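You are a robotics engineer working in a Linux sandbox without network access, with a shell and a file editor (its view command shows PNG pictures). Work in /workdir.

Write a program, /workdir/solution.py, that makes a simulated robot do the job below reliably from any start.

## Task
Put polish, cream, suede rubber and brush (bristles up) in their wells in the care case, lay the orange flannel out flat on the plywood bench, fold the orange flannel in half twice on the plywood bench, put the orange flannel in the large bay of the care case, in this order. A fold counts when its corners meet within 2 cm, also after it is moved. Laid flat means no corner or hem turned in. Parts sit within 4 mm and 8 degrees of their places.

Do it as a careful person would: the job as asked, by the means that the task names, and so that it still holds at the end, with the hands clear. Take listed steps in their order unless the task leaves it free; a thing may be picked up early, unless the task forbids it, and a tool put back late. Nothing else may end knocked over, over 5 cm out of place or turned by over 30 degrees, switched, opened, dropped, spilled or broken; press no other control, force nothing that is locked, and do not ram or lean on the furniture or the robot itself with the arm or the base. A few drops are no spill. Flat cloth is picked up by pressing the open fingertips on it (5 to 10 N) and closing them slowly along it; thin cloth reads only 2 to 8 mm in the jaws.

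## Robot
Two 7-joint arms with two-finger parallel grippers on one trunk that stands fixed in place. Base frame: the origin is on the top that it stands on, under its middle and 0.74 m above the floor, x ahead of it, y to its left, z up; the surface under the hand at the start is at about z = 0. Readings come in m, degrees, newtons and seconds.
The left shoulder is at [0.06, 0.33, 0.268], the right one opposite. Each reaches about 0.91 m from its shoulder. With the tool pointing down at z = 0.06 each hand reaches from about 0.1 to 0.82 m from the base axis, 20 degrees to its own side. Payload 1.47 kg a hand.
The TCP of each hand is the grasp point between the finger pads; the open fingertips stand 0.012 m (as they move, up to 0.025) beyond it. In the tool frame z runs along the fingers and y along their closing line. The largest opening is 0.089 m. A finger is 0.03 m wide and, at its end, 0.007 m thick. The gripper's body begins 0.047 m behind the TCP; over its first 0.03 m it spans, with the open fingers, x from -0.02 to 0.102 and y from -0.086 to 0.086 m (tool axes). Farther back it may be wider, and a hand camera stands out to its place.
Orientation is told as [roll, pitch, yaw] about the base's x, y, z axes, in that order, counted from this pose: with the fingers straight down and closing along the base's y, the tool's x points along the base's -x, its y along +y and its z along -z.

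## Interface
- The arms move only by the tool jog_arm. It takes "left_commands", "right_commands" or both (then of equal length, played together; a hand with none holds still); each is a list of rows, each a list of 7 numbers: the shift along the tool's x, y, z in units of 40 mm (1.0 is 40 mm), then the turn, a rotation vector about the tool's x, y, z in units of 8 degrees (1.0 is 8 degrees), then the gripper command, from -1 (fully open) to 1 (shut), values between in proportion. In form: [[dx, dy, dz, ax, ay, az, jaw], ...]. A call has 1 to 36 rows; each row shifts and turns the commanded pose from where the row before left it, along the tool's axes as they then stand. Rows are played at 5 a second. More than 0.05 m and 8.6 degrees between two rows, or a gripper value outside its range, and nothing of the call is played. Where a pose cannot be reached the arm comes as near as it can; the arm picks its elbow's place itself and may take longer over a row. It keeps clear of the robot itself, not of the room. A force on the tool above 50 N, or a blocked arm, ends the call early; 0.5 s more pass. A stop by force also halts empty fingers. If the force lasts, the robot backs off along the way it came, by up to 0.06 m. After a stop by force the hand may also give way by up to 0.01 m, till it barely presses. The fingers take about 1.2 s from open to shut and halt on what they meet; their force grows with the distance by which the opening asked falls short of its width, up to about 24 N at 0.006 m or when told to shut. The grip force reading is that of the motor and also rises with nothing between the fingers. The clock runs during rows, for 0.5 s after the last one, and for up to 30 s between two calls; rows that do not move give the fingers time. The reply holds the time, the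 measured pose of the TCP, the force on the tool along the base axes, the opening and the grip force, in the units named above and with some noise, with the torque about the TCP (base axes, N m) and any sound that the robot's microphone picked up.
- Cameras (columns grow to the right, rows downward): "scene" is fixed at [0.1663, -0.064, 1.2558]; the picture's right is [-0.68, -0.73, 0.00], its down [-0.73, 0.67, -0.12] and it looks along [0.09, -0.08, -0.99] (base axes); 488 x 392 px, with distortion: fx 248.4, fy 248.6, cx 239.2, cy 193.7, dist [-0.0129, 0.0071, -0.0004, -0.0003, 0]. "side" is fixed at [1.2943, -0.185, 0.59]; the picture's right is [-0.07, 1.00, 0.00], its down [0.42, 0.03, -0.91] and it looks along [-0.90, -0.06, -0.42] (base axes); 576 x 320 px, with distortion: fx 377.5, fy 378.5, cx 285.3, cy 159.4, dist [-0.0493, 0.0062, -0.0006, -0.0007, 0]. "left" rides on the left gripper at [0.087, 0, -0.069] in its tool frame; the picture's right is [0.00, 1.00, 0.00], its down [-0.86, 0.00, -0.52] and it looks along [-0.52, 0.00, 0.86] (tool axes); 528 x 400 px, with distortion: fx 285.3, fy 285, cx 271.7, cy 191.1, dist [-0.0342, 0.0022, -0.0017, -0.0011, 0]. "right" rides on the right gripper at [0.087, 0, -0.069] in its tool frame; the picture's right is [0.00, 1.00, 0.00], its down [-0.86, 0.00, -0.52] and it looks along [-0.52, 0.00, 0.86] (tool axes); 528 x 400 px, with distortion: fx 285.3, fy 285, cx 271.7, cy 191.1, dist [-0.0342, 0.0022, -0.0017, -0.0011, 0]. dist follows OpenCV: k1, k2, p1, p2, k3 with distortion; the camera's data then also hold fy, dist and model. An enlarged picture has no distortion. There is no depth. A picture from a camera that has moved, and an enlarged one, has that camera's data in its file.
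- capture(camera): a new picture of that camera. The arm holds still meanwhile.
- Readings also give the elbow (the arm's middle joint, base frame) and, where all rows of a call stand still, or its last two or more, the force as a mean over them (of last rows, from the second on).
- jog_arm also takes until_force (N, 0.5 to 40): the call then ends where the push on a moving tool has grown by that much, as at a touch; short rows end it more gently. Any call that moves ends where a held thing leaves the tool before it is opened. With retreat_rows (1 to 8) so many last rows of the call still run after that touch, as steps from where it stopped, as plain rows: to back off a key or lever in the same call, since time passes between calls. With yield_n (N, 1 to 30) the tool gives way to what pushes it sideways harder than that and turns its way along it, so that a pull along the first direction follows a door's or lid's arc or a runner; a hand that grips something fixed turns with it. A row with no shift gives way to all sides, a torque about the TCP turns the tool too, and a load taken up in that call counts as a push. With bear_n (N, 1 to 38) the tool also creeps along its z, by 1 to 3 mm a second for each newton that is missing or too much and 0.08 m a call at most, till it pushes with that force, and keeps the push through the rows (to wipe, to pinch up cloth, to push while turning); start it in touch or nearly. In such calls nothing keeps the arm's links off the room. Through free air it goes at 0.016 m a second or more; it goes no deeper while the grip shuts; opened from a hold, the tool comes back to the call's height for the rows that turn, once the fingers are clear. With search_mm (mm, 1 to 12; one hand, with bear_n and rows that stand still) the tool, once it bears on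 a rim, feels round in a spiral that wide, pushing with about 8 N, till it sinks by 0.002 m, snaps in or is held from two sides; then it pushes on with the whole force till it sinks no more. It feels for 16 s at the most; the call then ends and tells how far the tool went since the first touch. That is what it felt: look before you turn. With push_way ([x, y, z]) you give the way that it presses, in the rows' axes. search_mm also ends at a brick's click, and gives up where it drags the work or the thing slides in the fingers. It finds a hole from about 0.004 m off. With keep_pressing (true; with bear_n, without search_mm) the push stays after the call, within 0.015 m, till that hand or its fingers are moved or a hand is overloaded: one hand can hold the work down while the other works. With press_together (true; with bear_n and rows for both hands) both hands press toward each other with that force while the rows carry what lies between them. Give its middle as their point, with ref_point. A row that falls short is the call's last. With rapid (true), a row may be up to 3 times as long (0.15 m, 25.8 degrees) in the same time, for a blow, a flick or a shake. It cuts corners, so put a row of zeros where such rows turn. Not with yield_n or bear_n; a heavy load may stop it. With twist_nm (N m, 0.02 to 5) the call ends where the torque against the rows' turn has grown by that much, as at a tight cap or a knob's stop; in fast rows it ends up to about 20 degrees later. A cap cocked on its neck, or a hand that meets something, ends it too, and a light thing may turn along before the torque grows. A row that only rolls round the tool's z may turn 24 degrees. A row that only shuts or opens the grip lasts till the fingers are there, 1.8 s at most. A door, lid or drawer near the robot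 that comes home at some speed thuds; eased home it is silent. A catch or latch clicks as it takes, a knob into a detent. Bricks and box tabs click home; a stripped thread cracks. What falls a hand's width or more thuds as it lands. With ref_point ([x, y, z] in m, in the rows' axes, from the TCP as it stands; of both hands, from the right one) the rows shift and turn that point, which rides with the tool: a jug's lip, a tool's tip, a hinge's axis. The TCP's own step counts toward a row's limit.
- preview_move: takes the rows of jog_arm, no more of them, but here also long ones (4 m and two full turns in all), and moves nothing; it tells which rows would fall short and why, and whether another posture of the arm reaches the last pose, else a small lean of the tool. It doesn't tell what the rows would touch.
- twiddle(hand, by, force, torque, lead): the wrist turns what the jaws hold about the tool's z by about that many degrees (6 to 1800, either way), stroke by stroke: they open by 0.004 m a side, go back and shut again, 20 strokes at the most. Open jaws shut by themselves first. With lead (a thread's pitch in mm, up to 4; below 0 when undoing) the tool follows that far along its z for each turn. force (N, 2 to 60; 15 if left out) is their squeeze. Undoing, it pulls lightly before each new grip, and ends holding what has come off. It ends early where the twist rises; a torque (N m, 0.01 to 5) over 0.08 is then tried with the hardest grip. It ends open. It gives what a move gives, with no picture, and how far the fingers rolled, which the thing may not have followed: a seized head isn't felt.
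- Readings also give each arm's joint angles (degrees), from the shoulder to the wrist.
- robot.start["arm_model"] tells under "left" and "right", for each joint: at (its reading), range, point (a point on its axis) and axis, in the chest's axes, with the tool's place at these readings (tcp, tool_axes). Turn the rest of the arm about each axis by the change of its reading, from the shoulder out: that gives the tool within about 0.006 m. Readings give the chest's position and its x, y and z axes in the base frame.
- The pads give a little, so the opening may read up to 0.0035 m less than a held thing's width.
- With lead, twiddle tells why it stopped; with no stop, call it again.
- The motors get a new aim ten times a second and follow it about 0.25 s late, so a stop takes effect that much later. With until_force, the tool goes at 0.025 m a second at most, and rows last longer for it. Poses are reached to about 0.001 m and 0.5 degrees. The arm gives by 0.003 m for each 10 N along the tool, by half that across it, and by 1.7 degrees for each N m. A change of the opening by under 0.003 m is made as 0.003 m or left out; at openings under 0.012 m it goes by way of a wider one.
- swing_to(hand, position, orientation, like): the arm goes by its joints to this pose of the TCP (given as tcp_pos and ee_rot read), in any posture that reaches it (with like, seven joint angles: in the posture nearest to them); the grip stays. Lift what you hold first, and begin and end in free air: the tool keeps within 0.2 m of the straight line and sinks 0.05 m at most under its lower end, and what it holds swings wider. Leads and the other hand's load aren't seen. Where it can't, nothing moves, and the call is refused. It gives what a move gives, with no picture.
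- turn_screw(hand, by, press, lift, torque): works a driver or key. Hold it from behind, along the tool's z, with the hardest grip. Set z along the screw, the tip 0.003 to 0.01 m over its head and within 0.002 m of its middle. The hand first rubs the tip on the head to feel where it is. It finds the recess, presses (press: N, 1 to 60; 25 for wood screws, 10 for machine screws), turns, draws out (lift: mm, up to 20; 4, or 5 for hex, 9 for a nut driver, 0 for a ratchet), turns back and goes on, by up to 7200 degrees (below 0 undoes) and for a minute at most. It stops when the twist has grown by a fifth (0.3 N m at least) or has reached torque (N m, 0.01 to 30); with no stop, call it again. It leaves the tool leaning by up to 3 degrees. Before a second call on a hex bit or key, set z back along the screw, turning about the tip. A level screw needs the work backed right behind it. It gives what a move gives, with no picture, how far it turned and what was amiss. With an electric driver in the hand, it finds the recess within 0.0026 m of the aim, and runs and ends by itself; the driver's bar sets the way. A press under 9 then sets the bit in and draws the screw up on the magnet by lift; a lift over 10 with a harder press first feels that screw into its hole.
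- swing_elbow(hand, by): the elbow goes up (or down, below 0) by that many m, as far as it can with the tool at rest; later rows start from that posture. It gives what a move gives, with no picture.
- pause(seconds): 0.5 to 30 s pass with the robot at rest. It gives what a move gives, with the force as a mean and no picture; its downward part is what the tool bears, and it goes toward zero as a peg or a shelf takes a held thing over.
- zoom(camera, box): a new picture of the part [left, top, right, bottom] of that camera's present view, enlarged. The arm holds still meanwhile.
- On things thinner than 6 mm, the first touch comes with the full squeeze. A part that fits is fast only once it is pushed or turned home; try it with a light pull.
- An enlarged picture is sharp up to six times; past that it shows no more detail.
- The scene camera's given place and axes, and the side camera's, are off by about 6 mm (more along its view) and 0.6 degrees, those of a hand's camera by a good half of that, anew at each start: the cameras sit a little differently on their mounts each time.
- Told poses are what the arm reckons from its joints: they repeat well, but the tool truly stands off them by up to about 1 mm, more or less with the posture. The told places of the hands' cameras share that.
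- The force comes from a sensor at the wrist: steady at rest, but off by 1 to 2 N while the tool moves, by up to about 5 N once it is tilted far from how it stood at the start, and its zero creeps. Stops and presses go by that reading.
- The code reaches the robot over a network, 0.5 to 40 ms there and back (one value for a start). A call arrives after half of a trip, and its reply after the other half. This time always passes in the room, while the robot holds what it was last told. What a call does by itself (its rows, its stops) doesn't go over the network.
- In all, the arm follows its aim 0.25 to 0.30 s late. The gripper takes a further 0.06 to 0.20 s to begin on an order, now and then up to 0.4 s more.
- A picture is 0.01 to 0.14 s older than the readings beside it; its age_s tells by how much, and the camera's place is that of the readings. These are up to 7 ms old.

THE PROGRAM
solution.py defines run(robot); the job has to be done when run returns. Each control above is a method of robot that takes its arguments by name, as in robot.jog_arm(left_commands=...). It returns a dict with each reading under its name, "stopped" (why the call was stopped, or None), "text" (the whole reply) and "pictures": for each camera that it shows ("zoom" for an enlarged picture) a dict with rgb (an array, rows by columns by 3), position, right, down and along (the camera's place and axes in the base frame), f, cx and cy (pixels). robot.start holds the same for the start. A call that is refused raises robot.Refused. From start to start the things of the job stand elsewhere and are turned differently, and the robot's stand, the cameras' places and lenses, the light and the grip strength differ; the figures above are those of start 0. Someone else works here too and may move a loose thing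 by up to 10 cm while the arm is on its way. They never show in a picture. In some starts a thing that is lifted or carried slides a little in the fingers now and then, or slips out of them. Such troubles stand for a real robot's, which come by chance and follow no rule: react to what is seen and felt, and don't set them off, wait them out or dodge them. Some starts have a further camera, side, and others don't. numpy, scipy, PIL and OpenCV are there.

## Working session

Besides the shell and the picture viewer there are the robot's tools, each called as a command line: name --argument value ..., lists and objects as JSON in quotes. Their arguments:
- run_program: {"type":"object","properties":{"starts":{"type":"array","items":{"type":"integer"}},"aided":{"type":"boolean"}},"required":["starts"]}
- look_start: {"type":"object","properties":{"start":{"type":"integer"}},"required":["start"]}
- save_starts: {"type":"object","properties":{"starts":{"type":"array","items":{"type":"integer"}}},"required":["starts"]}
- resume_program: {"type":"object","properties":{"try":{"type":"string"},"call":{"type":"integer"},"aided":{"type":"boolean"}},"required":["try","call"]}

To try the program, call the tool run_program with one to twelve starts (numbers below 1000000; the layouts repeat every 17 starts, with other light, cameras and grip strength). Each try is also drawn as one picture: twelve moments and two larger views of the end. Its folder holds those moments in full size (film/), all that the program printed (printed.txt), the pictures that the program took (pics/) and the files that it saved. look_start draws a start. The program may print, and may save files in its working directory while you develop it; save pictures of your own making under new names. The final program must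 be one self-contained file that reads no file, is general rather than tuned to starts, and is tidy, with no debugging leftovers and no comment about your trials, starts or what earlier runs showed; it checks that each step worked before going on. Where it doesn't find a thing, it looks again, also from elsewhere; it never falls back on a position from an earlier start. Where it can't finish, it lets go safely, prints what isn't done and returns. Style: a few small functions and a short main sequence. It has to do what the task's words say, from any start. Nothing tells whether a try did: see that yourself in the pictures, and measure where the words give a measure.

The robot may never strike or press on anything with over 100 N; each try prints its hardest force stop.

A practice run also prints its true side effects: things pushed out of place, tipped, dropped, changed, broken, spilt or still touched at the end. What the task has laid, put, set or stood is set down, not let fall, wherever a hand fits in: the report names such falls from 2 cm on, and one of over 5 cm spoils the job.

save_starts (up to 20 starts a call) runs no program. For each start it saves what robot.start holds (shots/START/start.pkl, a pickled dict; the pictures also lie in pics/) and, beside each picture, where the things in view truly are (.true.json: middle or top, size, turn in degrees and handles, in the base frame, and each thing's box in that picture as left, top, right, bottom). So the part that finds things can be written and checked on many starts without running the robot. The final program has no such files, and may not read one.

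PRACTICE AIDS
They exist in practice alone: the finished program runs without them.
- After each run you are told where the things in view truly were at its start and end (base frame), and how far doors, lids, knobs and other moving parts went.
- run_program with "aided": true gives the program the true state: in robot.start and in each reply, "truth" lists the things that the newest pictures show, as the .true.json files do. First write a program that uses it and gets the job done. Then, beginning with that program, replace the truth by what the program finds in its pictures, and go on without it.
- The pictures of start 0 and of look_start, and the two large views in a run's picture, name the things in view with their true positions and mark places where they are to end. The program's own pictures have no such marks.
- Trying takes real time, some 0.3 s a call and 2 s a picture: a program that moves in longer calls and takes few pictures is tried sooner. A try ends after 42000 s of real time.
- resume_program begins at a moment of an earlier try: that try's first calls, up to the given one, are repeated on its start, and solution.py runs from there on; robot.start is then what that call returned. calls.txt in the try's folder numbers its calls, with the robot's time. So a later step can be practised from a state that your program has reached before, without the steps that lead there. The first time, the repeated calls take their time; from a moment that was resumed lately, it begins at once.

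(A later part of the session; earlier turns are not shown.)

```bash
cd /workdir; cat src/p6.py
```

```text
# ---------------------------------------------------------------- holding the flannel

EMPTY = 0.0007  # the most that the jaws read with nothing in them
PLEAT = 0.0018  # the least that they read with a sound pleat
PINCH, WIDER = 0.034, 0.011  # the opening for a pinch, and how much more it is at each further try
FLAP, MARGIN = 0.03, 0.017  # how far a pinch lies from the hem and from the side
HEM_SPAN, WIDEST_SPAN = FLANNEL - 2 * MARGIN - 0.005, 0.29


def touching(point, yaw, jaw=0, lean=0, toward=0):
    """The pose with the lowest edge of the fingertips at a point."""
    p = pose(point, yaw, jaw, lean, toward)
    tool = axes(p)
    return shifted(p, tool[:, 0] * np.clip(0.06 * tool[2, 0], -0.011, 0.011) - tool[:, 2] * tip_length(jaw))


def with_finger_still(p, jaw, way):
    """The jaws open to this width by moving only the finger that lies toward `way`."""
    line = axes(p)[:, 1]
    return with_jaw(shifted(p, line * np.sign(line @ way) * (jaw - p[6]) / 2), jaw)


def raised(p, by):
    return shifted(p, by * UP)


def held_at(hand, point, yaw):
    """The shut fingertips at a point, leaning as far as the arm needs to reach it."""
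    out, high = (point - [0.06, 0.33 * SIDE[hand], 0]) * [1, 1, 0], min(1, point[2] / 0.25)
    beyond = norm(out) - np.clip(norm(out), 0.25 + 0.14 * high, 0.66 - 0.16 * high)
    return touching(point, yaw, 0, np.clip(190 * beyond, -40, 40), bearing(out))


def pinches(hand, point, line, jaw):
    """Yields (cost, pose) of the ways to stand both fingertips on a point, to shut along this bearing."""
    for yaw, lean in itertools.product(wrist_yaws(hand, line + 90), (0, 12, -12, 24, -24)):
        p = touching(point, yaw, jaw, lean, yaw)
        if room({hand: p}) > 0:
            yield 0.0006 * abs(lean), p


def go(arms, way, **options):
    """A move that has to go through with the flannel still in the jaws that held it."""
    if not arms.move(way, **options) or any(arms.width(hand) < EMPTY for hand in arms.holding):
        raise Mishap


def begin(arms, options):
    """Takes the hands to the start of the roomiest of their (cost, way) options. Returns those ways, or None."""
    choices = [[(cost, way, arm) for cost, way in options[hand] if (arm := swept(hand, way, 1))[1] > -0.008]
               for hand in options]
    plans = [(min(0.02, room_of(bodies)), sum(costs), dict(zip(options, ways)))
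             for costs, ways, bodies in (zip(*choice) for choice in itertools.product(*choices))]
    for _, _, ways in sorted((plan for plan in plans if plan[0] > -0.005), key=lambda plan: plan[1] - plan[0])[:5]:
        if (way_room(ways, 6) > -0.008 and arms.travel({hand: way[0] for hand, way in ways.items()})
                and arms.can_go({hand: way[1:] for hand, way in ways.items()})):
            return ways
    return None


def press(arms, poses, force):
    """Brings the fingertips down till they stand on the cloth."""
    arms.move({hand: raised(p, 0.014) for hand, p in poses.items()}, step=0.012, until_force=6)
    for _ in range(8):
        arms.move({hand: arms.at[hand] for hand in poses}, rest=5, bear_n=force)
        if all(arms.force(hand)[2] > 0.7 * force for hand in poses):
            break


def squeeze(arms, hands, jaws, force):
    """Takes the jaws through these openings while the fingertips bear on the cloth."""
    arms.move({hand: [with_jaw(arms.at[hand], jaw) for jaw in jaws] for hand in hands}, bear_n=force)


def pinch(arms, poses, tries):
    """Presses the open fingertips on the cloth, shuts them slowly along it and lifts the pleat."""
    press(arms, poses, 6)
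    empty = list(poses)
    for opening in PINCH + WIDER * np.arange(tries):
        squeeze(arms, empty, [opening, *np.arange(opening, 0.006, -0.006), 0, 0, 0], 8)
        empty = [hand for hand in empty if arms.width(hand) < PLEAT]
        if not empty:
            arms.holding |= set(poses)
            return go(arms, {hand: raised(arms.at[hand], 0.035) for hand in poses}, step=0.01, rest=2)
        squeeze(arms, empty, np.linspace(0, opening + WIDER, 8), 5)
    arms.move({hand: with_jaw(arms.at[hand], max(PINCH, arms.at[hand][6])) for hand in poses}, rest=2)
    arms.move({hand: raised(arms.at[hand], 0.05) for hand in poses}, step=0.015)
    raise Mishap


def pin(arms, way):
    """Stands the shut fingers on the cloth, leaning toward this bearing so that only the rear one presses."""
    arms.move({hand: touching(fingertips(arms.at[hand]), arms.at[hand][3], 0, 12, way) for hand in arms.holding})
    arms.move({hand: arms.at[hand] for hand in arms.holding}, rest=3, bear_n=4)


def unpin(arms, way):
    """Opens the front fingers, which lets the cloth spring out, and lifts off."""
    hands = sorted(arms.holding)
    arms.holding.clear()
    jaws = [0, 0.01, 0.02, 0.03, 0.04]
    arms.move({hand: [with_finger_still(arms.at[hand], jaw, heading(way)) for jaw in jaws] for hand in hands},
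              rest=5, bear_n=4)
    arms.move({hand: raised(arms.at[hand], 0.05) for hand in hands}, step=0.015)


def let_go(arms):
    """Lowers whatever the hands hold till they touch down, and opens them there."""
    hands, wider = sorted(arms.holding), np.array([0.01, 0.02, 0.03, 0.035])
    arms.holding.clear()
    if hands:
        arms.move({hand: raised(arms.at[hand], 0.03 - arms.at[hand][2]) for hand in hands}, step=0.005, until_force=5)
        arms.move({hand: [with_jaw(arms.at[hand], jaw) for jaw in arms.width(hand) + wider] for hand in hands}, rest=2)
        arms.move({hand: raised(arms.at[hand], 0.05) for hand in hands}, step=0.015)


def drag(arms, moves, lines, jaw, spin=0):
    """Presses fingertips lightly on the flannel and slides it, each from a point to another. False if out of reach."""
    ways = begin(arms, {hand: [
        (3 * cost + 0.00002 * abs(abs(p[3]) - 180), [raised(p, 0.08), p, p + np.r_[end - start, spin, 0, 0, 0]])
        for line in lines for cost, p in pinches(hand, start, line, jaw) if not (cost and spin)]
        for hand, (start, end) in moves.items()})
    if ways:
        press(arms, {hand: way[1] for hand, way in ways.items()}, 4)
        arms.move({hand: np.r_[way[2][:2], arms.at[hand][2], way[2][3:]] for hand, way in ways.items()},
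                  step=0.01, rest=2, bear_n=4)
        go(arms, {hand: raised(arms.at[hand], 0.04) for hand in ways}, step=0.015)
    return bool(ways)


def hem_way(middle, span, yaws, steps):
    """The ways of hands that carry a hem of this span through (ahead, height) steps from a point."""
    return {hand: [held_at(hand, middle + [x, SIDE[hand] * span / 2, z], yaw) for x, z in steps]
            for hand, yaw in yaws.items()}


def lift_way(start, end, half, twist):
    """A hand's way up, bowed so that the line to the other hand (2 * half at the end) keeps its length as it turns."""
    return [shifted(start + part * (end - start),
                    turn((1 - part) * twist * UP) @ half - part * half - (1 - part) * turn(twist * UP) @ half)
            for part in (0.25, 0.5, 0.75, 1)]


def stretch(arms, span, most):
    """Draws the hands apart till the cloth between them is taut, or up to this span. Returns their distance."""
    slack = arms.force("right")[1] - arms.force("left")[1]
    while span < most:
        go(arms, {hand: shifted(arms.at[hand], [0, 0.003 * SIDE[hand], 0]) for hand in SIDE}, rest=2)
        if arms.force("right")[1] - arms.force("left")[1] > slack + 2.5:
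            break
        span += 0.006
    return span


def hang_up(arms, spots, middle, steps, neat):
    """Pinches two spots, turns them to face ahead and holds the flannel taut between them at the first step.

    Returns the span and the hands' yaws, or None if a step is out of reach.
    """
    apart, most = spots["left"].at - spots["right"].at, HEM_SPAN if neat else WIDEST_SPAN
    span = min(most + 0.01, norm(apart) - 0.001)

    def way_from(hand, p):
        slack, taut, wide = (hem_way(middle, length, {hand: p[3] - spots[hand].into}, steps)[hand]
                             for length in (span, min(most, span + 0.012), HEM_SPAN))
        half, twist = span / 2 * heading(90 * SIDE[hand]), wrap(bearing(apart) - 90)
        return [raised(p, 0.08), p, *lift_way(with_jaw(raised(p, 0.035), 0), slack[0], half, twist), *taut, *wide[::-1]]

    ways = begin(arms, {hand: [
        (cost + 0.0002 * abs(askew), way_from(hand, p)) for askew in ([0] if neat else [0, 45, -45, 90])
        for cost, p in pinches(hand, spot.at, spot.into + askew, PINCH)] for hand, spot in spots.items()})
    if not ways:
        return None
    pinch(arms, {hand: way[1] for hand, way in ways.items()}, 2 if neat else 3)
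    go(arms, {hand: way[2:6] for hand, way in ways.items()}, step=0.025, rest=3)
    return stretch(arms, span, most), {hand: way[-1][3] for hand, way in ways.items()}


# ---------------------------------------------------------------- laying the flannel flat

INWARD = [(0.03, 0.36), (FRONT + 0.06, 0.35), (FRONT + 0.06, 0.1), (FRONT, 0.06), (-0.1, 0.04), (-0.165, 0.008)]
OUTWARD = [(-0.06, 0.325), (-0.125, 0.285), (-0.13, 0.268), (-0.04, 0.232), (0.02, 0.195), (0.08, 0.14), (0.12, 0.075),
           (FRONT + 0.005, 0.025), (FRONT + 0.022, 0.004)]
TRAIL = [(0, -0.1, 0.33), (0, -0.13, 0.3), (0, 0, 0.22), (0, 0.1, 0.12), (0, 0.16, 0.04)]
WHOLE_HEM = 0.28  # the least distance of two corners that have a straight hem between them
SHORT_HEM = 0.225  # the least that is left of it when a side hem is turned in
ONE_HEM_IN = 0.9  # the share of the flannel's area that shows after a good draw


def is_free(point, site):
    """Whether a pinch here has the bare bench under it."""
    x, y, _ = point - site.place
    return x < FRONT - 0.02 and -0.162 < y < 0.23 and (point - site.edge) @ heading(OUT) < -0.02


def bulge(flannel, a, b):
    """How far the flannel stands out beyond the line through two tips, on its lesser side."""
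    sides = (flannel.outline - a.at) @ heading(bearing(a.at - b.at) + 90)
    return min(sides.max(), -sides.min())


def is_far_hem(flannel, a, b):
    """Whether two tips are surely the ends of a whole hem that lies straight along the flannel's far side."""
    return (WHOLE_HEM < norm(a.at - b.at) < FLANNEL + 0.01 and max(a.doubt, b.doubt) < 7
            and min(a.at[0], b.at[0]) > flannel.middle[0] and bulge(flannel, a, b) < 0.012)


def pair_doubt(flannel, a, b):
    """Small for two clear corners at one side of the flannel, best the far side, which was drawn out last."""
    apart = a.at - b.at
    return (np.log((1 + a.doubt) * (1 + b.doubt)) + 40 * bulge(flannel, a, b) - 10 * (a.at[0] + b.at[0])
            + 3 * (norm(apart) > FLANNEL + 0.01) + 5 * (norm(apart) < SHORT_HEM and flannel.share > 0.4)
            + abs(wrap(bearing(apart) - 90)) / 120)


def tip_pairs(flannel, chance):
    """The tips for the left and the right hand, the most promising first. A little chance keeps it from going round."""
    pairs = [(a, b) for a, b in itertools.permutations([*flannel.tips[:6], Tip(corner_of(flannel, 0), 180, 15)], 2)
             if norm(a.at - b.at) > 0.135 and abs(wrap(bearing(a.at - b.at) - 90)) < 115]
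    return sorted(pairs, key=lambda pair: pair_doubt(flannel, *pair) + chance.normal(0, 0.5))


def hem_spots(tips, insets):
    """The places for two pinches, so far (along, from) the hem between these tips, with the way to face ahead."""
    spots = {}
    skew = bearing([norm(tips[0].at - tips[1].at) - insets[0][0] - insets[1][0], insets[0][1] - insets[1][1]])
    for hand, tip, other, (along, inward) in zip(SIDE, tips, tips[::-1], insets):
        aside = 45 * np.sign(wrap(bearing(other.at - tip.at) - tip.into))
        at = tip.at + along * heading(tip.into + aside) + inward * heading(tip.into - aside)
        spots[hand] = Tip(at, wrap(tip.into + aside + 90 * SIDE[hand] + skew))
    return spots


def rough_spots(flannel, tips, chance):
    """The same for any two tips. If a side hem seems turned in, they go askew, so that the untidier side hangs low."""
    length = norm(tips[0].at - tips[1].at)
    if not SHORT_HEM < length < 0.268:
        return hem_spots(tips, [(0.026, FLAP)] * 2)
    insets = [(0.026, np.interp(length, [SHORT_HEM, 0.25], [0.12, 0.085])), (0.095, FLAP)]
    more_right = sum(np.log1p(tip.doubt) * np.sign(norm(tip.at - tips[0].at) - norm(tip.at - tips[1].at))
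                     for tip in flannel.tips)
    return hem_spots(tips, insets if more_right > chance.normal(0, 0.7) else insets[::-1])


def spread(arms, site, spots, final):
    """Lifts the flannel by two spots, draws it over the bench and lets go. False if the spots can't be taken.

    It is drawn in over the bench's front edge, which smooths out whatever hangs down. The final spread goes
    outward and lets the hem go just beyond that edge, so that the pleats drop out of it.
    """
    steps, middle = (OUTWARD, site.place) if final else (INWARD, site.place + [0, 0.015, 0])
    hung = all(is_free(spot.at, site) for spot in spots.values()) and hang_up(arms, spots, middle, steps, final)
    if not hung:
        return False
    if not arms.move(hem_way(middle, *hung, steps[1:-1]), step=0.018) and final:
        raise Mishap
    go(arms, hem_way(middle, *hung, steps[-2:]), step=0.01)
    arms.holding.clear()
    onward = unit([steps[-1][0], 0, 0])
    ways = {hand: [with_finger_still(arms.at[hand], jaw, onward) for jaw in (0.01, 0.02, 0.03, 0.04, 0.04)]
            for hand in SIDE}
    arms.move({hand: way + [shifted(way[-1], 0.012 * onward + z * UP) for z in (0.02, 0.07)]
               for hand, way in ways.items()}, step=0.015)
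    return True


def draw_back(arms, site):
    """Pulls the flannel by its near hem off the bench's front edge."""
    flannel = find_flannel(arms, site.case, site.place + [0.05, 0, 0])
    ends = np.array([[np.percentile(flannel.outline[:, 0], 8), flannel.middle[1], 0], site.place - [FRONT, 0, 0]])
    for inside in (0.03, 0.055, 0.085):
        if drag(arms, {hand: ends + [inside, 0.085 * side, 0] for hand, side in SIDE.items()}, [0, 90], 0.01):
            break


def trail(arms, site, flannel):
    """Takes a flannel that offers no two tips up with one hand, and draws it out across the free place."""
    spots = [tip.at + FLAP * heading(tip.into) for tip in flannel.tips[:3]]
    for at, hand in itertools.product([*(at for at in spots if is_free(at, site)), flannel.middle], SIDE):
        ways = begin(arms, {hand: [
            (cost, [raised(p, 0.08), p, raised(p, 0.2), *(held_at(hand, point, p[3]) for point in site.place + TRAIL)])
            for line in (0, 90) for cost, p in pinches(hand, at, flannel.yaw + line, PINCH)]})
        if ways:
            pinch(arms, {hand: ways[hand][1]}, 3)
            go(arms, {hand: ways[hand][2:]}, step=0.02)
            return let_go(arms)


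def flatten(arms, site, flannel, chance):
    """One try at laying the flannel flat."""
    pairs = tip_pairs(flannel, chance)
    hems = [pair for pair in pairs if abs(flannel.share - ONE_HEM_IN) < 0.05 and is_far_hem(flannel, *pair)]
    if any(spread(arms, site, hem_spots(pair, [(MARGIN, FLAP)] * 2), True) for pair in hems):
        draw_back(arms, site)
    elif not any(spread(arms, site, rough_spots(flannel, pair, chance), False) for pair in pairs):
        trail(arms, site, flannel)


# ---------------------------------------------------------------- folding the flannel

HALF = (FLANNEL - PINCH) / 2  # what hangs below a pinch on the middle line
LAY = [(-0.08, HALF + 0.03), (-0.08, HALF + 0.008), (-0.01, HALF - 0.025), (0.045, HALF - 0.07), (0.09, 0.025),
       (0.12, 0.008)]
OVERHANG, CLEAR = 0.024, 0.004  # of the cloth's hem and of the lower fingertip, beyond the bench's edge
LOOSE_SIDE = 0.015  # from the middle of the strip's end toward its loose corners
CREEP = 0.001  # by which the upper half slides on as it is let go
FROM_BELOW = [(0.035, 0.1, 0.06), (0.035, -0.032, 0.06), (0, -0.032, 0.06), (0, -0.012, 0.045), (0, 0.002, 0.03),
              (0, 0.005, 0.009), (0, 0.005, 0)]  # out, height, opening
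FLIP = np.array([(0.03, 0.025, 45), (0.2, 0.075, 25), (0.5, 0.115, 0), (0.75, 0.08, -20), (0.94, 0.032, -15),
                 (1, 0.011, 0)])  # part of the way, height, lean


def fold_once(arms, site, flannel):
    """Lifts the flannel by its middle line, so that its halves hang together, and draws them down on to the bench."""
    (x, y, yaw), _ = rectangle(flannel.outline)
    yaw, reach = wrap(yaw, 90), FLANNEL / 2 - MARGIN
    spots = {hand: Tip([x, y, 0] + reach * heading(yaw + 90 * side), yaw) for hand, side in SIDE.items()}
    hung = hang_up(arms, spots, site.place, LAY, True)
    if not hung:
        raise Mishap
    go(arms, hem_way(site.place, *hung, LAY[1:]), step=0.01, rest=2)
    pin(arms, 0)
    unpin(arms, 0)


def slide_to_edge(arms, site, flannel, folds, way):
    """Slides the flannel till the side that faces this way juts over the cut corner. Returns it and the far side."""
    for _ in range(5):
        if not has_shape(flannel, folds, True):
            break
        way += wrap(flannel.yaw - way, 90)
        hem, far = end_of(flannel, way), end_of(flannel, way + 180)
        droop = max(0, FLANNEL / folds + 0.003 - norm(hem.at - far.at))
        hem, aim = hem._replace(at=hem.at + droop * heading(way)), site.edge + OVERHANG * heading(OUT)
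        off, spin = (hem.at - aim) @ turn(OUT * UP), wrap(OUT - hem.into)
        if (np.abs(off[:2]) < [0.0035, 0.008]).all() and abs(spin) < 3.5:
            return hem, far
        goal = aim - turn(spin * UP) @ (hem.at - flannel.middle) - 0.025 * (abs(spin) > 90) * heading(OUT)
        if not drag(arms, {"left": (flannel.middle, goal)}, [flannel.yaw, flannel.yaw + 90], 0.07, spin):
            break
        flannel, way = find_flannel(arms, site.case, goal), OUT
    raise Mishap


def grip_faces(arms, site, hem, least):
    """Brings one finger up from below the jutting hem and shuts the other on it. Returns how deep it holds it."""
    out, depth = heading(hem.into), (hem.at - site.edge) @ heading(OUT) - CLEAR
    shut = touching(hem.at - depth * out, hem.into + 90, 0, 50, hem.into + 180)
    way = [with_finger_still(shifted(shut, beyond * out + z * UP), jaw, UP) for beyond, z, jaw in FROM_BELOW]
    if not (arms.travel({"left": way[0]}) and arms.can_go({"left": way[1:]})):
        raise Mishap
    go(arms, {"left": way[1]}, step=0.02)
    go(arms, {"left": way[2]}, step=0.012, rest=2)
    go(arms, {"left": way[3:]}, step=0.006, rest=5)
    if arms.width("left") < least:
        arms.move({"left": way[-2::-1]}, step=0.012)
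        raise Mishap
    arms.holding.add("left")
    return depth


def fold_again(arms, site, flannel):
    """Grips one end of the strip at the bench's cut corner and turns it over on to the other end."""
    hem, far = slide_to_edge(arms, site, flannel, 1, OUT + wrap(flannel.yaw - OUT, 180))
    hem, far = (Tip(end.at + LOOSE_SIDE * heading(end.into + way), end.into) for end, way in ((hem, 90), (far, -90)))
    depth = grip_faces(arms, site, hem, 0.0019)
    start, end = hem.at - depth * heading(hem.into), far.at - (depth + CREEP) * heading(far.into)
    facing = [hem.into + part * wrap(far.into + 180 - hem.into) for part in FLIP[:, 0]]
    go(arms, {"left": [touching(start + part * (end - start) + z * UP, way + 90, 0, lean, way + 180)
                       for (part, z, lean), way in zip(FLIP, facing)]}, step=0.012, rest=2)
    pin(arms, far.into)
    unpin(arms, far.into)


def put_in_bay(arms, site, flannel):
    """Grips the four hems at the bench's cut corner, carries the flannel over and lays it in the large bay."""
    hem, far = slide_to_edge(arms, site, flannel, 2, OUT + 180)
    depth = grip_faces(arms, site, hem, 0.0036)
    case = find_case(arms, site.case, ["right"])
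    arms.travel({})
    body, yaw = norm(hem.at - far.at) - depth, case[2]
    end = in_case(case, np.add(BAY, [0, (body - depth) / 2]), CASE_FLOOR)
    way = [touching(hem.at - (depth + back) * heading(OUT) + z * UP, OUT + 90, 0, lean, OUT + 180)
           for back, z, lean in ((0.005, 0.03, 45), (0.04, 0.1, 25), (0.08, 0.19, 10))]
    way += [touching(end + y * heading(yaw + 90) + z * UP, yaw + 180, 0, lean, yaw - 90) for y, z, lean in (
        (0.05, body + 0.07, 25), (0.01 - body, body + 0.05, 35), (-0.005 - body, body + 0.015, 35),
        (0.025 - body, body - 0.015, 35), (-0.03, 0.04, 25), (0, 0.012, 20))]
    go(arms, {"left": way[:3]}, step=0.012)
    go(arms, {"left": way[3:6]}, step=0.015, rest=4)
    go(arms, {"left": way[6:]}, step=0.01, rest=2, until_force=10)
    arms.holding.clear()
    arms.move({"left": [with_finger_still(way[-1], jaw, UP) for jaw in (0.01, 0.02, 0.03)]}, rest=2)
    arms.move({"left": [shifted(arms.at["left"], y * heading(yaw + 90) + z * UP)
                        for y, z in ((0.02, 0.004), (0.026, 0.055))]}, step=0.008)


def lies_in_bay(flannel, case):
    local = (flannel.outline - in_case(case, BAY, 0)) @ turn(case[2] * UP)
    return np.abs(local[:, :2]).max() < 0.105


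def folds_seen(flannel, case, before):
    """How often the flannel on the bench is folded: once more than before, or still as often. None if it is untidy."""
    if on_case(flannel.outline, case).mean() > 0.1:
        return None
    states = [(0, False)] if before is None else [(min(before + 1, 2), False), (before, before > 0)]
    return next((folds for folds, jutting in states if has_shape(flannel, folds, jutting)), None)


def pack_flannel(arms, case):
    """Lays the flannel flat, folds it twice and puts it in the bay, looking at it after each step."""
    site, folds = find_site(arms, case), None
    guess, chance = site.place, np.random.default_rng(0)
    for _ in range(36):
        if folds == 2:
            site = site._replace(case=find_case(arms, site.case))
        flannel = find_flannel(arms, site.case, guess)
        if folds == 2 and lies_in_bay(flannel, site.case) and has_shape(flannel, 2, True):
            return
        folds = folds_seen(flannel, site.case, folds)
        try:
            if folds is None:
                guess = site.place
                flatten(arms, site, flannel, chance)
            else:
                guess = [site.place + [0.06, 0, 0], site.edge - 0.19 * heading(OUT), in_case(site.case, BAY, 0)][folds]
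                [fold_once, fold_again, put_in_bay][folds](arms, site, flannel)
        except Mishap:
            let_go(arms)
    missing = ["laid flat", "folded once", "folded twice", "in the large bay"][0 if folds is None else folds + 1]
    raise Unfinished(f"the flannel is not {missing}")


# ---------------------------------------------------------------- the job

def run(robot):
    arms = Arms(robot)
    try:
        pack_flannel(arms, pack_parts(arms))
    except (Unfinished, robot.Refused) as reason:
        let_go(arms)
        print(f"Not finished: {reason}. The later steps are not done either.")
    arms.travel({})
```

```bash
cd /workdir; cat src/p1.py src/p2.py
```

```text
"""Packs the boot-care case: the four parts into their wells, then the flannel is laid flat,
folded twice and put in the large bay.

A pose is [x, y, z, yaw, lean about x, lean about y, jaw opening] in metres and degrees.
Its yaw is not wrapped, so it also tells how far the wrist is wound.
"""
import itertools
from collections import namedtuple

import cv2
import numpy as np
from scipy import ndimage
from scipy.optimize import least_squares
from scipy.spatial.transform import Rotation

SIDE = {"left": 1, "right": -1}
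OPEN = 0.0887
UP = np.array([0.0, 0.0, 1.0])
FINGERS_DOWN = np.diag([-1.0, 1.0, -1.0])


class Unfinished(Exception):
    """A step could not be done."""


class Mishap(Exception):
    """A move or a grip went wrong; the step can be tried again."""


# ---------------------------------------------------------------- geometry

def norm(v):
    return np.linalg.norm(v, axis=-1)


def unit(v):
    return np.asarray(v, float) / np.maximum(norm(v), 1e-12)[..., None]


def heading(degrees):
    a = np.radians(degrees)
    return np.stack([np.cos(a), np.sin(a), 0 * a], -1)


def bearing(v):
    return np.degrees(np.arctan2(v[1], v[0]))


def wrap(angle, period=360):
    return (angle + period / 2) % period - period / 2


def turn(vector):
    """Rotation matrix of a rotation vector in degrees."""
    return cv2.Rodrigues(np.radians(np.array(vector, float)))[0]


def pose(xyz, yaw, jaw=OPEN, lean=0, toward=0):
    """The fingers point `lean` degrees off the vertical, toward that bearing."""
    return np.array([*xyz, yaw, *(lean * heading(toward - 90))[:2], jaw], float)


def axes(p):
    return turn([p[4], p[5], 0]) @ turn(p[3] * UP) @ FINGERS_DOWN


def pose_of(xyz, tool, jaw):
    hinge = np.cross(-UP, tool[:, 2])
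    lean = unit(hinge) * np.degrees(np.arctan2(norm(hinge), -tool[2, 2]))
    return np.array([*xyz, bearing(turn(-lean) @ -tool[:, 0]), *lean[:2], jaw])


def shifted(p, by):
    return np.r_[p[:3] + by, p[3:]]


def drawn_back(p, by):
    return shifted(p, -by * axes(p)[:, 2])


def with_jaw(p, jaw):
    return np.r_[p[:6], jaw]


def tip_length(jaw):
    """How far the fingertips stand beyond the TCP."""
    return np.interp(jaw, [0, .018, .036, .053, .071, OPEN], [.0248, .0256, .0249, .0226, .0189, .0124])


def fingertips(p):
    return p[:3] + axes(p)[:, 2] * tip_length(p[6])


# ---------------------------------------------------------------- room for the arms

UPPER_ARM, FOREARM = 0.2977, 0.3512
JOINT_LIMITS = np.array([[-120, -38, -175, 10, -150, 12, -168], [120, 110, 175, 176, 150, 170, 168]])  # off the wall
HAND_BALLS = np.array([
    [0, 0, .005, .022], [0, .035, -.04, .035], [0, -.035, -.04, .035], [0, .015, -.09, .045],
    [0, -.015, -.09, .045], [.091, 0, -.083, .024], [.055, 0, -.11, .015], [-.04, 0, -.103, .028],
    [0, 0, -.15, .045], [0, 0, -.2, .045], [0, 0, -.255, .058]])
POST_BALLS = np.array([[x, y, z, radius]
                       for x, y, radius, top in ((.06, .33, .06, .3), (.06, -.33, .06, .3), (0, 0, .055, .7))
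                       for z in np.arange(.02, top, .04)])


def posture(hand, p):
    """The joint angles for a pose with the elbow straight up, and the places of wrist, elbow and shoulder."""
    side, tool = SIDE[hand], axes(p)
    shoulder, along = np.array([0.06, 0.33 * side, 0.268]), tool[:, 2]
    heel = p[:3] - 0.247 * along
    forearm = unit((heel - shoulder) * [1, 1, 0]) - 0.5 * UP
    for _ in range(5):
        out = unit(forearm - forearm @ along * along)
        wrist = heel - 0.076 * out
        span, u = norm(wrist - shoulder), unit(wrist - shoulder)
        v = unit(UP - u[2] * u)
        foot = np.clip((UPPER_ARM**2 + span**2 - FOREARM**2) / (2 * span), -UPPER_ARM, UPPER_ARM)
        upper = foot * u + np.sqrt(UPPER_ARM**2 - foot**2) * v
        line = unit(wrist - shoulder - upper)
        forearm = unit(line + 0.226 * (line @ v * u - line @ u * v))
    outward, across = heading(bearing(u)), heading(bearing(u) + 90)
    guess = p[3] - bearing(heel - shoulder) - 180 * side
    joints = [-side * bearing(u), bearing([upper[2], upper @ outward]) - 10.2, 0,
              22.95 + np.degrees(np.arccos(np.clip(unit(upper) @ line, -1, 1))),
              side * bearing([along @ np.cross(across, forearm), -along @ across]),
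              np.degrees(np.arccos(forearm @ along)), side * (guess + wrap(bearing(out @ tool) - guess))]
    return np.array(joints), wrist, shoulder + upper, shoulder


def gap(a, b):
    a, b = a[..., :, None, :], b[..., None, :, :]
    return (norm(a[..., :3] - b[..., :3]) - a[..., 3] - b[..., 3]).min()


def arm_balls(hand, p):
    """Balls (x, y, z, radius) that cover hand and arm, and their margin to the joint limits, posts and bench."""
    joints, wrist, elbow, shoulder = posture(hand, p)
    arm = np.r_[np.linspace(wrist, elbow, 5), np.linspace(elbow, shoulder, 4)[1:]]
    balls = np.r_[np.c_[p[:3] + HAND_BALLS[:, :3] @ axes(p).T, HAND_BALLS[:, 3]], np.c_[arm, [0.06] * 7 + [0.125]]]
    slack = min((joints - JOINT_LIMITS[0]).min(), (JOINT_LIMITS[1] - joints).min())
    return balls, min(0.002 * slack, 0.642 - norm(wrist - shoulder), gap(balls[:-6], POST_BALLS),
                      (balls[3:, 2] - balls[3:, 3]).min())


def swept(hand, poses, parts):
    """The same along the straight lines between these poses."""
    path = [p for a, b in zip(poses, poses[1:]) for p in np.linspace(a, b, parts + 1)[1:]]
    balls, margins = zip(*(arm_balls(hand, p) for p in path))
    return np.array(balls), min(margins)


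def room_of(bodies):
    """The smallest margin (m) of one or two arms, also to each other."""
    balls, margins = zip(*bodies)
    return min([*margins, *itertools.starmap(gap, itertools.combinations(balls, 2))])


def room(poses):
    return room_of(itertools.starmap(arm_balls, poses.items()))


def way_room(way, parts=3):
    return room_of(swept(hand, poses, parts) for hand, poses in way.items())


def wrist_yaws(hand, yaw, period=180):
    """The yaws a whole number of periods from this one that the wrist may have."""
    first = (SIDE[hand] * yaw + 60) % period - 60
    return SIDE[hand] * np.arange(first, 400, period)


# ---------------------------------------------------------------- the arms

PARK = {"left": pose([0.42, 0.48, 0.22], 180), "right": pose([0.27, -0.69, 0.2], -220)}
AHEAD = {hand: pose([0.5, 0.33 * side, 0.28], 180 * side) for hand, side in SIDE.items()}
TRAVEL_HEIGHT = 0.135


def lifted(p):
    return shifted(p, UP * max(0, TRAVEL_HEIGHT - p[2]))


def row(a, b):
    """The jog_arm row from pose a to pose b."""
    tool = axes(a)
    spin = Rotation.from_matrix(tool.T @ axes(b)).as_rotvec(degrees=True)
    return np.r_[tool.T @ (b[:3] - a[:3]) / 0.04, spin / 8, np.clip(1 - 2 * b[6] / OPEN, -1, 1)].tolist()


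def commands(hands, path):
    """The rows of each hand along a path of (step, hand, pose)."""
    return {hand + "_commands": [row(a, b) for a, b in zip(path[:, i], path[1:, i])] for i, hand in enumerate(hands)}


class Arms:
    """Moves the hands through absolute poses and takes their cameras' pictures."""

    def __init__(self, robot):
        self.robot, self.last, self.at, self.holding = robot, robot.start, {}, set()
        self.mount = {hand: np.zeros(6) for hand in SIDE}
        self.cast = {hand: np.zeros(3) for hand in SIDE}
        for hand in SIDE:
            self.at[hand] = self.measured(hand, min(OPEN, self.width(hand)))

    def measured(self, hand, jaw):
        tool = Rotation.from_euler("xyz", self.last[hand + "_ee_rot"], degrees=True).as_matrix()
        p = pose_of(self.last[hand + "_tcp_pos"], tool @ FINGERS_DOWN, jaw)
        p[3] += 360 * SIDE[hand] * round((self.last[hand + "_joint angles"][6] - posture(hand, p)[0][6]) / 360)
        return p

    def width(self, hand):
        return self.last[hand + "_grip_width"]

    def force(self, hand):
        return np.array(self.last[hand + "_ft_force"])

    def path(self, way, step, degrees):
        """Both hands' poses in even steps from where they are through the poses of the way."""
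        path = [np.array([self.at[hand] for hand in way])]
        for goal in np.stack([np.atleast_2d(poses) for poses in way.values()], 1):
            change = goal - path[-1]
            count = np.ceil(max(norm(change[:, :3]).max() / step, norm(change[:, 3:6]).max() / degrees, 1))
            path += list(np.linspace(path[-1], goal, int(count) + 1)[1:])
        return path

    def can_go(self, way):
        """Whether the robot itself finds every pose of the way in reach."""
        try:
            return "every row is in reach" in self.robot.preview_move(**commands(way, np.array(self.path(way, 1, 50))))
        except self.robot.Refused:
            return False

    def move(self, way, step=0.04, rest=0, **options):
        """Goes straight through the poses given for each hand. False if the robot stopped early or fell short."""
        path = self.path(way, step, 7.5)
        path = np.array(path + [path[-1]] * rest)
        for first in range(0, len(path) - 1, 36):
            piece = path[first:first + 37]
            self.last = self.robot.jog_arm(**commands(way, piece), **options)
            stopped = self.last["stopped"]
            if stopped:
                break
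        aims = dict(zip(way, piece[-1]))
        if not (stopped or options) and self.shortfall(aims) > 0.003:
            self.last = self.robot.pause(seconds=1.0)
        for hand, aim in aims.items():
            self.at[hand] = self.measured(hand, aim[6])
        return not stopped and (bool(options) or self.shortfall(aims) < 0.025)

    def shortfall(self, aims):
        return max(norm(aim[:3] - self.last[hand + "_tcp_pos"]) for hand, aim in aims.items())

    def feel(self, hand, force, radius_mm):
        """Bears down on a rim and feels round for the hole."""
        p = self.at[hand]
        self.last = self.robot.jog_arm(**{hand + "_commands": [row(p, p)] * 3}, bear_n=force, search_mm=radius_mm,
                                       push_way=(-axes(p)[2]).tolist())
        self.at[hand] = self.measured(hand, p[6])

    def is_at(self, hand, p):
        return norm((self.at[hand] - p)[:3]) < 0.008 and norm((self.at[hand] - p)[3:6]) < 5

    def swing(self, hand, p):
        """Takes a hand through free air to a pose, with the elbow up. False if it does not get there."""
        if not self.is_at(hand, p):
            angles = Rotation.from_matrix(axes(p) @ FINGERS_DOWN).as_euler("xyz", degrees=True)
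            try:
                self.last = self.robot.swing_to(hand=hand, position=p[:3].tolist(), orientation=angles.tolist(),
                                                like=posture(hand, p)[0].tolist())
            except self.robot.Refused:
                return False
            self.at[hand] = self.measured(hand, self.at[hand][6])
        return self.is_at(hand, p)

    def park(self, hand):
        return self.swing(hand, PARK[hand]) or self.swing(hand, AHEAD[hand]) and self.swing(hand, PARK[hand])

    def travel(self, goals):
        """Takes hands up, across and down to these poses; an idle hand parks. False if they can't get there."""
        free = [hand for hand in SIDE if hand not in self.holding]
        low = {hand: lifted(self.at[hand]) for hand in free if self.at[hand][2] < TRAVEL_HEIGHT - 0.01}
        if low and not self.move(low):
            return False
        for parked in [[hand for hand in free if hand not in goals]] + [free] * (len(goals) == 2):
            if all(map(self.park, parked)) and all(self.swing(hand, lifted(p)) for hand, p in goals.items()):
                rest = {hand: p for hand, p in goals.items() if p[2] < TRAVEL_HEIGHT or p[6] != self.at[hand][6]}
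                return not rest or self.can_go(rest) and self.move(rest)
        return False

    def picture(self, hand, at=None, half=0.1):
        """A picture from a hand's camera, enlarged to `half` metres round the point `at` if given."""
        if at is None:
            picture = self.robot.capture(camera=hand)["pictures"][hand]
        else:
            tool, whole = axes(self.at[hand]), self.robot.start["pictures"].get(hand)
            whole = whole or self.picture(hand)
            seen = (at - eye(self.at[hand])) @ tool @ EYE_AXES
            middle = whole["f"] * seen[:2] / seen[2] + [whole["cx"], whole["cy"]]
            size = np.array(whole["rgb"].shape[1::-1])
            reach = size / 2 * min(1, whole["f"] * half / seen[2] / (size[1] / 2))
            middle = np.clip(middle, reach, size - reach)
            box = np.r_[middle - reach, middle + reach].round().astype(int).tolist()
            picture = self.robot.zoom(camera=hand, box=box)["pictures"]["zoom"]
        return dict(remounted(picture, self.mount[hand]), cast=self.cast[hand])


# ---------------------------------------------------------------- cameras

EYE = np.array([0.087, 0, -0.069])
EYE_AXES = np.array([[0, -0.857, -0.515], [1, 0, 0], [0, -0.515, 0.857]])


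def eye(p):
    return p[:3] + axes(p) @ EYE


def remounted(picture, error):
    """The picture with its camera shifted (m) and turned (degrees) along its own axes."""
    frame = np.c_[picture["right"], picture["down"], picture["along"]]
    right, down, along = (frame @ turn(error[3:])).T
    return dict(picture, position=picture["position"] + frame @ error[:3], right=right, down=down, along=along)


def lens(picture):
    matrix = [[picture["f"], 0, picture["cx"]], [0, picture.get("fy", picture["f"]), picture["cy"]], [0, 0, 1]]
    return np.array(matrix, float), np.array(picture.get("dist", np.zeros(5)), float)


def project(picture, points):
    matrix, (k1, k2, p1, p2, k3) = lens(picture)
    offset = points - picture["position"]
    depth = np.maximum(offset @ picture["along"], 1e-3)
    x, y = offset @ picture["right"] / depth, offset @ picture["down"] / depth
    r = np.minimum(x * x + y * y, 2.5)
    bent = [x * k + 2 * p1 * x * y + p2 * (r + 2 * x * x), y * k + p1 * (r + 2 * y * y) + 2 * p2 * x * y]
    return np.stack(bent, -1) * np.diag(matrix)[:2] + matrix[:2, 2]


def on_plane(picture, pixels, z):
    """Where the rays through these pixels meet the level plane at height z."""
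    pixels = np.asarray(pixels, float)
    flat = cv2.undistortPoints(pixels.reshape(-1, 1, 2), *lens(picture)).reshape(pixels.shape)
    rays = flat[..., :1] * picture["right"] + flat[..., 1:] * picture["down"] + picture["along"]
    return picture["position"] + rays * (z - picture["position"][2]) / np.minimum(rays[..., 2:], -1e-3)


def colours(picture, blur=1.2):
    """Per pixel: log(red/green), log(green/blue) and log(green), less the camera's colour cast."""
    logs = np.log(cv2.GaussianBlur(picture["rgb"].astype("f4"), (0, 0), blur) + 4)
    red, green, blue = np.moveaxis(logs, -1, 0)
    return np.stack([red - green, green - blue, green]) - picture["cast"][:, None, None].astype("f4")


def from_above(picture, middle, half, pitch):
    """The picture as a map of the level square round `middle`, and each map pixel's place."""
    steps = np.arange(-half, half, pitch)
    places = middle + np.dstack([*np.meshgrid(steps, steps), np.zeros((len(steps),) * 2)])
    pixels = project(picture, places).astype("f4")
    return dict(picture, rgb=cv2.remap(picture["rgb"], pixels, None, cv2.INTER_LINEAR)), places


def smoothed(mask, close, clear):
    """The mask without gaps narrower than `close` pixels and specks narrower than `clear`."""
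    for operation, size in ((cv2.MORPH_CLOSE, close), (cv2.MORPH_OPEN, clear)):
        disc = cv2.getStructuringElement(cv2.MORPH_ELLIPSE, (int(size) | 1,) * 2)
        mask = cv2.morphologyEx(mask.astype("u1"), operation, disc)
    return mask > 0


def blobs(mask, least=30):
    """The mask's connected pieces, largest first."""
    labels, count = ndimage.label(mask)
    sizes = np.bincount(labels.ravel(), minlength=count + 1)[1:]
    return [labels == i + 1 for i in np.argsort(-sizes)[:8] if sizes[i] >= least]


def border(mask):
    """The outer edge of a mask's largest piece as an index, in order round it."""
    contours, _ = cv2.findContours(mask.astype("u1"), cv2.RETR_EXTERNAL, cv2.CHAIN_APPROX_NONE)
    return tuple(max(contours, key=len)[:, 0, ::-1].T)


def rectangle(points):
    """The rectangle that best fits an outline: (x, y, yaw of the long side) and its two sides."""
    def misfit(box):
        local = (points[:, :2] * 1000 - box[:2]) @ turn(box[2] * UP)[:2, :2]
        return (np.abs(local) - box[3:] / 2).max(1)

    centre, size, yaw = cv2.minAreaRect(points[:, :2].astype("f4") * 1000)
    x, y, yaw, *size = least_squares(misfit, np.r_[centre, yaw, size], loss="cauchy").x
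    return np.array([x / 1000, y / 1000, wrap(yaw + 90 * (size[0] < size[1]), 180)]), np.sort(size)[::-1] / 1000


def view_pose(at, yaw, height, slant):
    """The camera looks at a point from this height, `slant` degrees off the vertical."""
    p = pose([0, 0, 0], yaw, OPEN, 20 - slant, yaw + 180)
    sight = heading(yaw) * np.tan(np.radians(slant)) - UP
    return shifted(p, at - sight * height - axes(p) @ EYE)


def views(arms, at, height, half=None, hands=SIDE, slants=(-28, -15, 15, 28)):
    """Yields pictures of a point from one handy place after another, each well apart from the last."""
    options = [(hand, view_pose(at, yaw, height, slant))
               for hand in hands for yaw in wrist_yaws(hand, 0, 20) for slant in slants]
    others = {**PARK, **{hand: arms.at[hand] for hand in arms.holding}}
    options = [(min(0.04, room({**others, hand: p})), hand, p) for hand, p in options if hand not in arms.holding]
    options = [(margin + 0.2 * min(0, SIDE[hand] * p[1] + 0.08), hand, p) for margin, hand, p in options if margin > 0]
    while options:
        _, hand, p = max(options, key=lambda o: o[0] - 0.02 * norm((o[2] - arms.at[o[1]])[:3])
                         - 0.00005 * norm((o[2] - arms.at[o[1]])[3:6]))
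        if arms.travel({hand: p}):
            yield arms.picture(hand, at if half else None, half)
            options = [o for o in options if norm(eye(o[2]) - eye(p)) > 0.45 * height]
        else:
            options = [o for o in options if o[1] != hand or norm((o[2] - p)[:3]) > 0.05 or abs(o[2][3] - p[3]) > 45]
```

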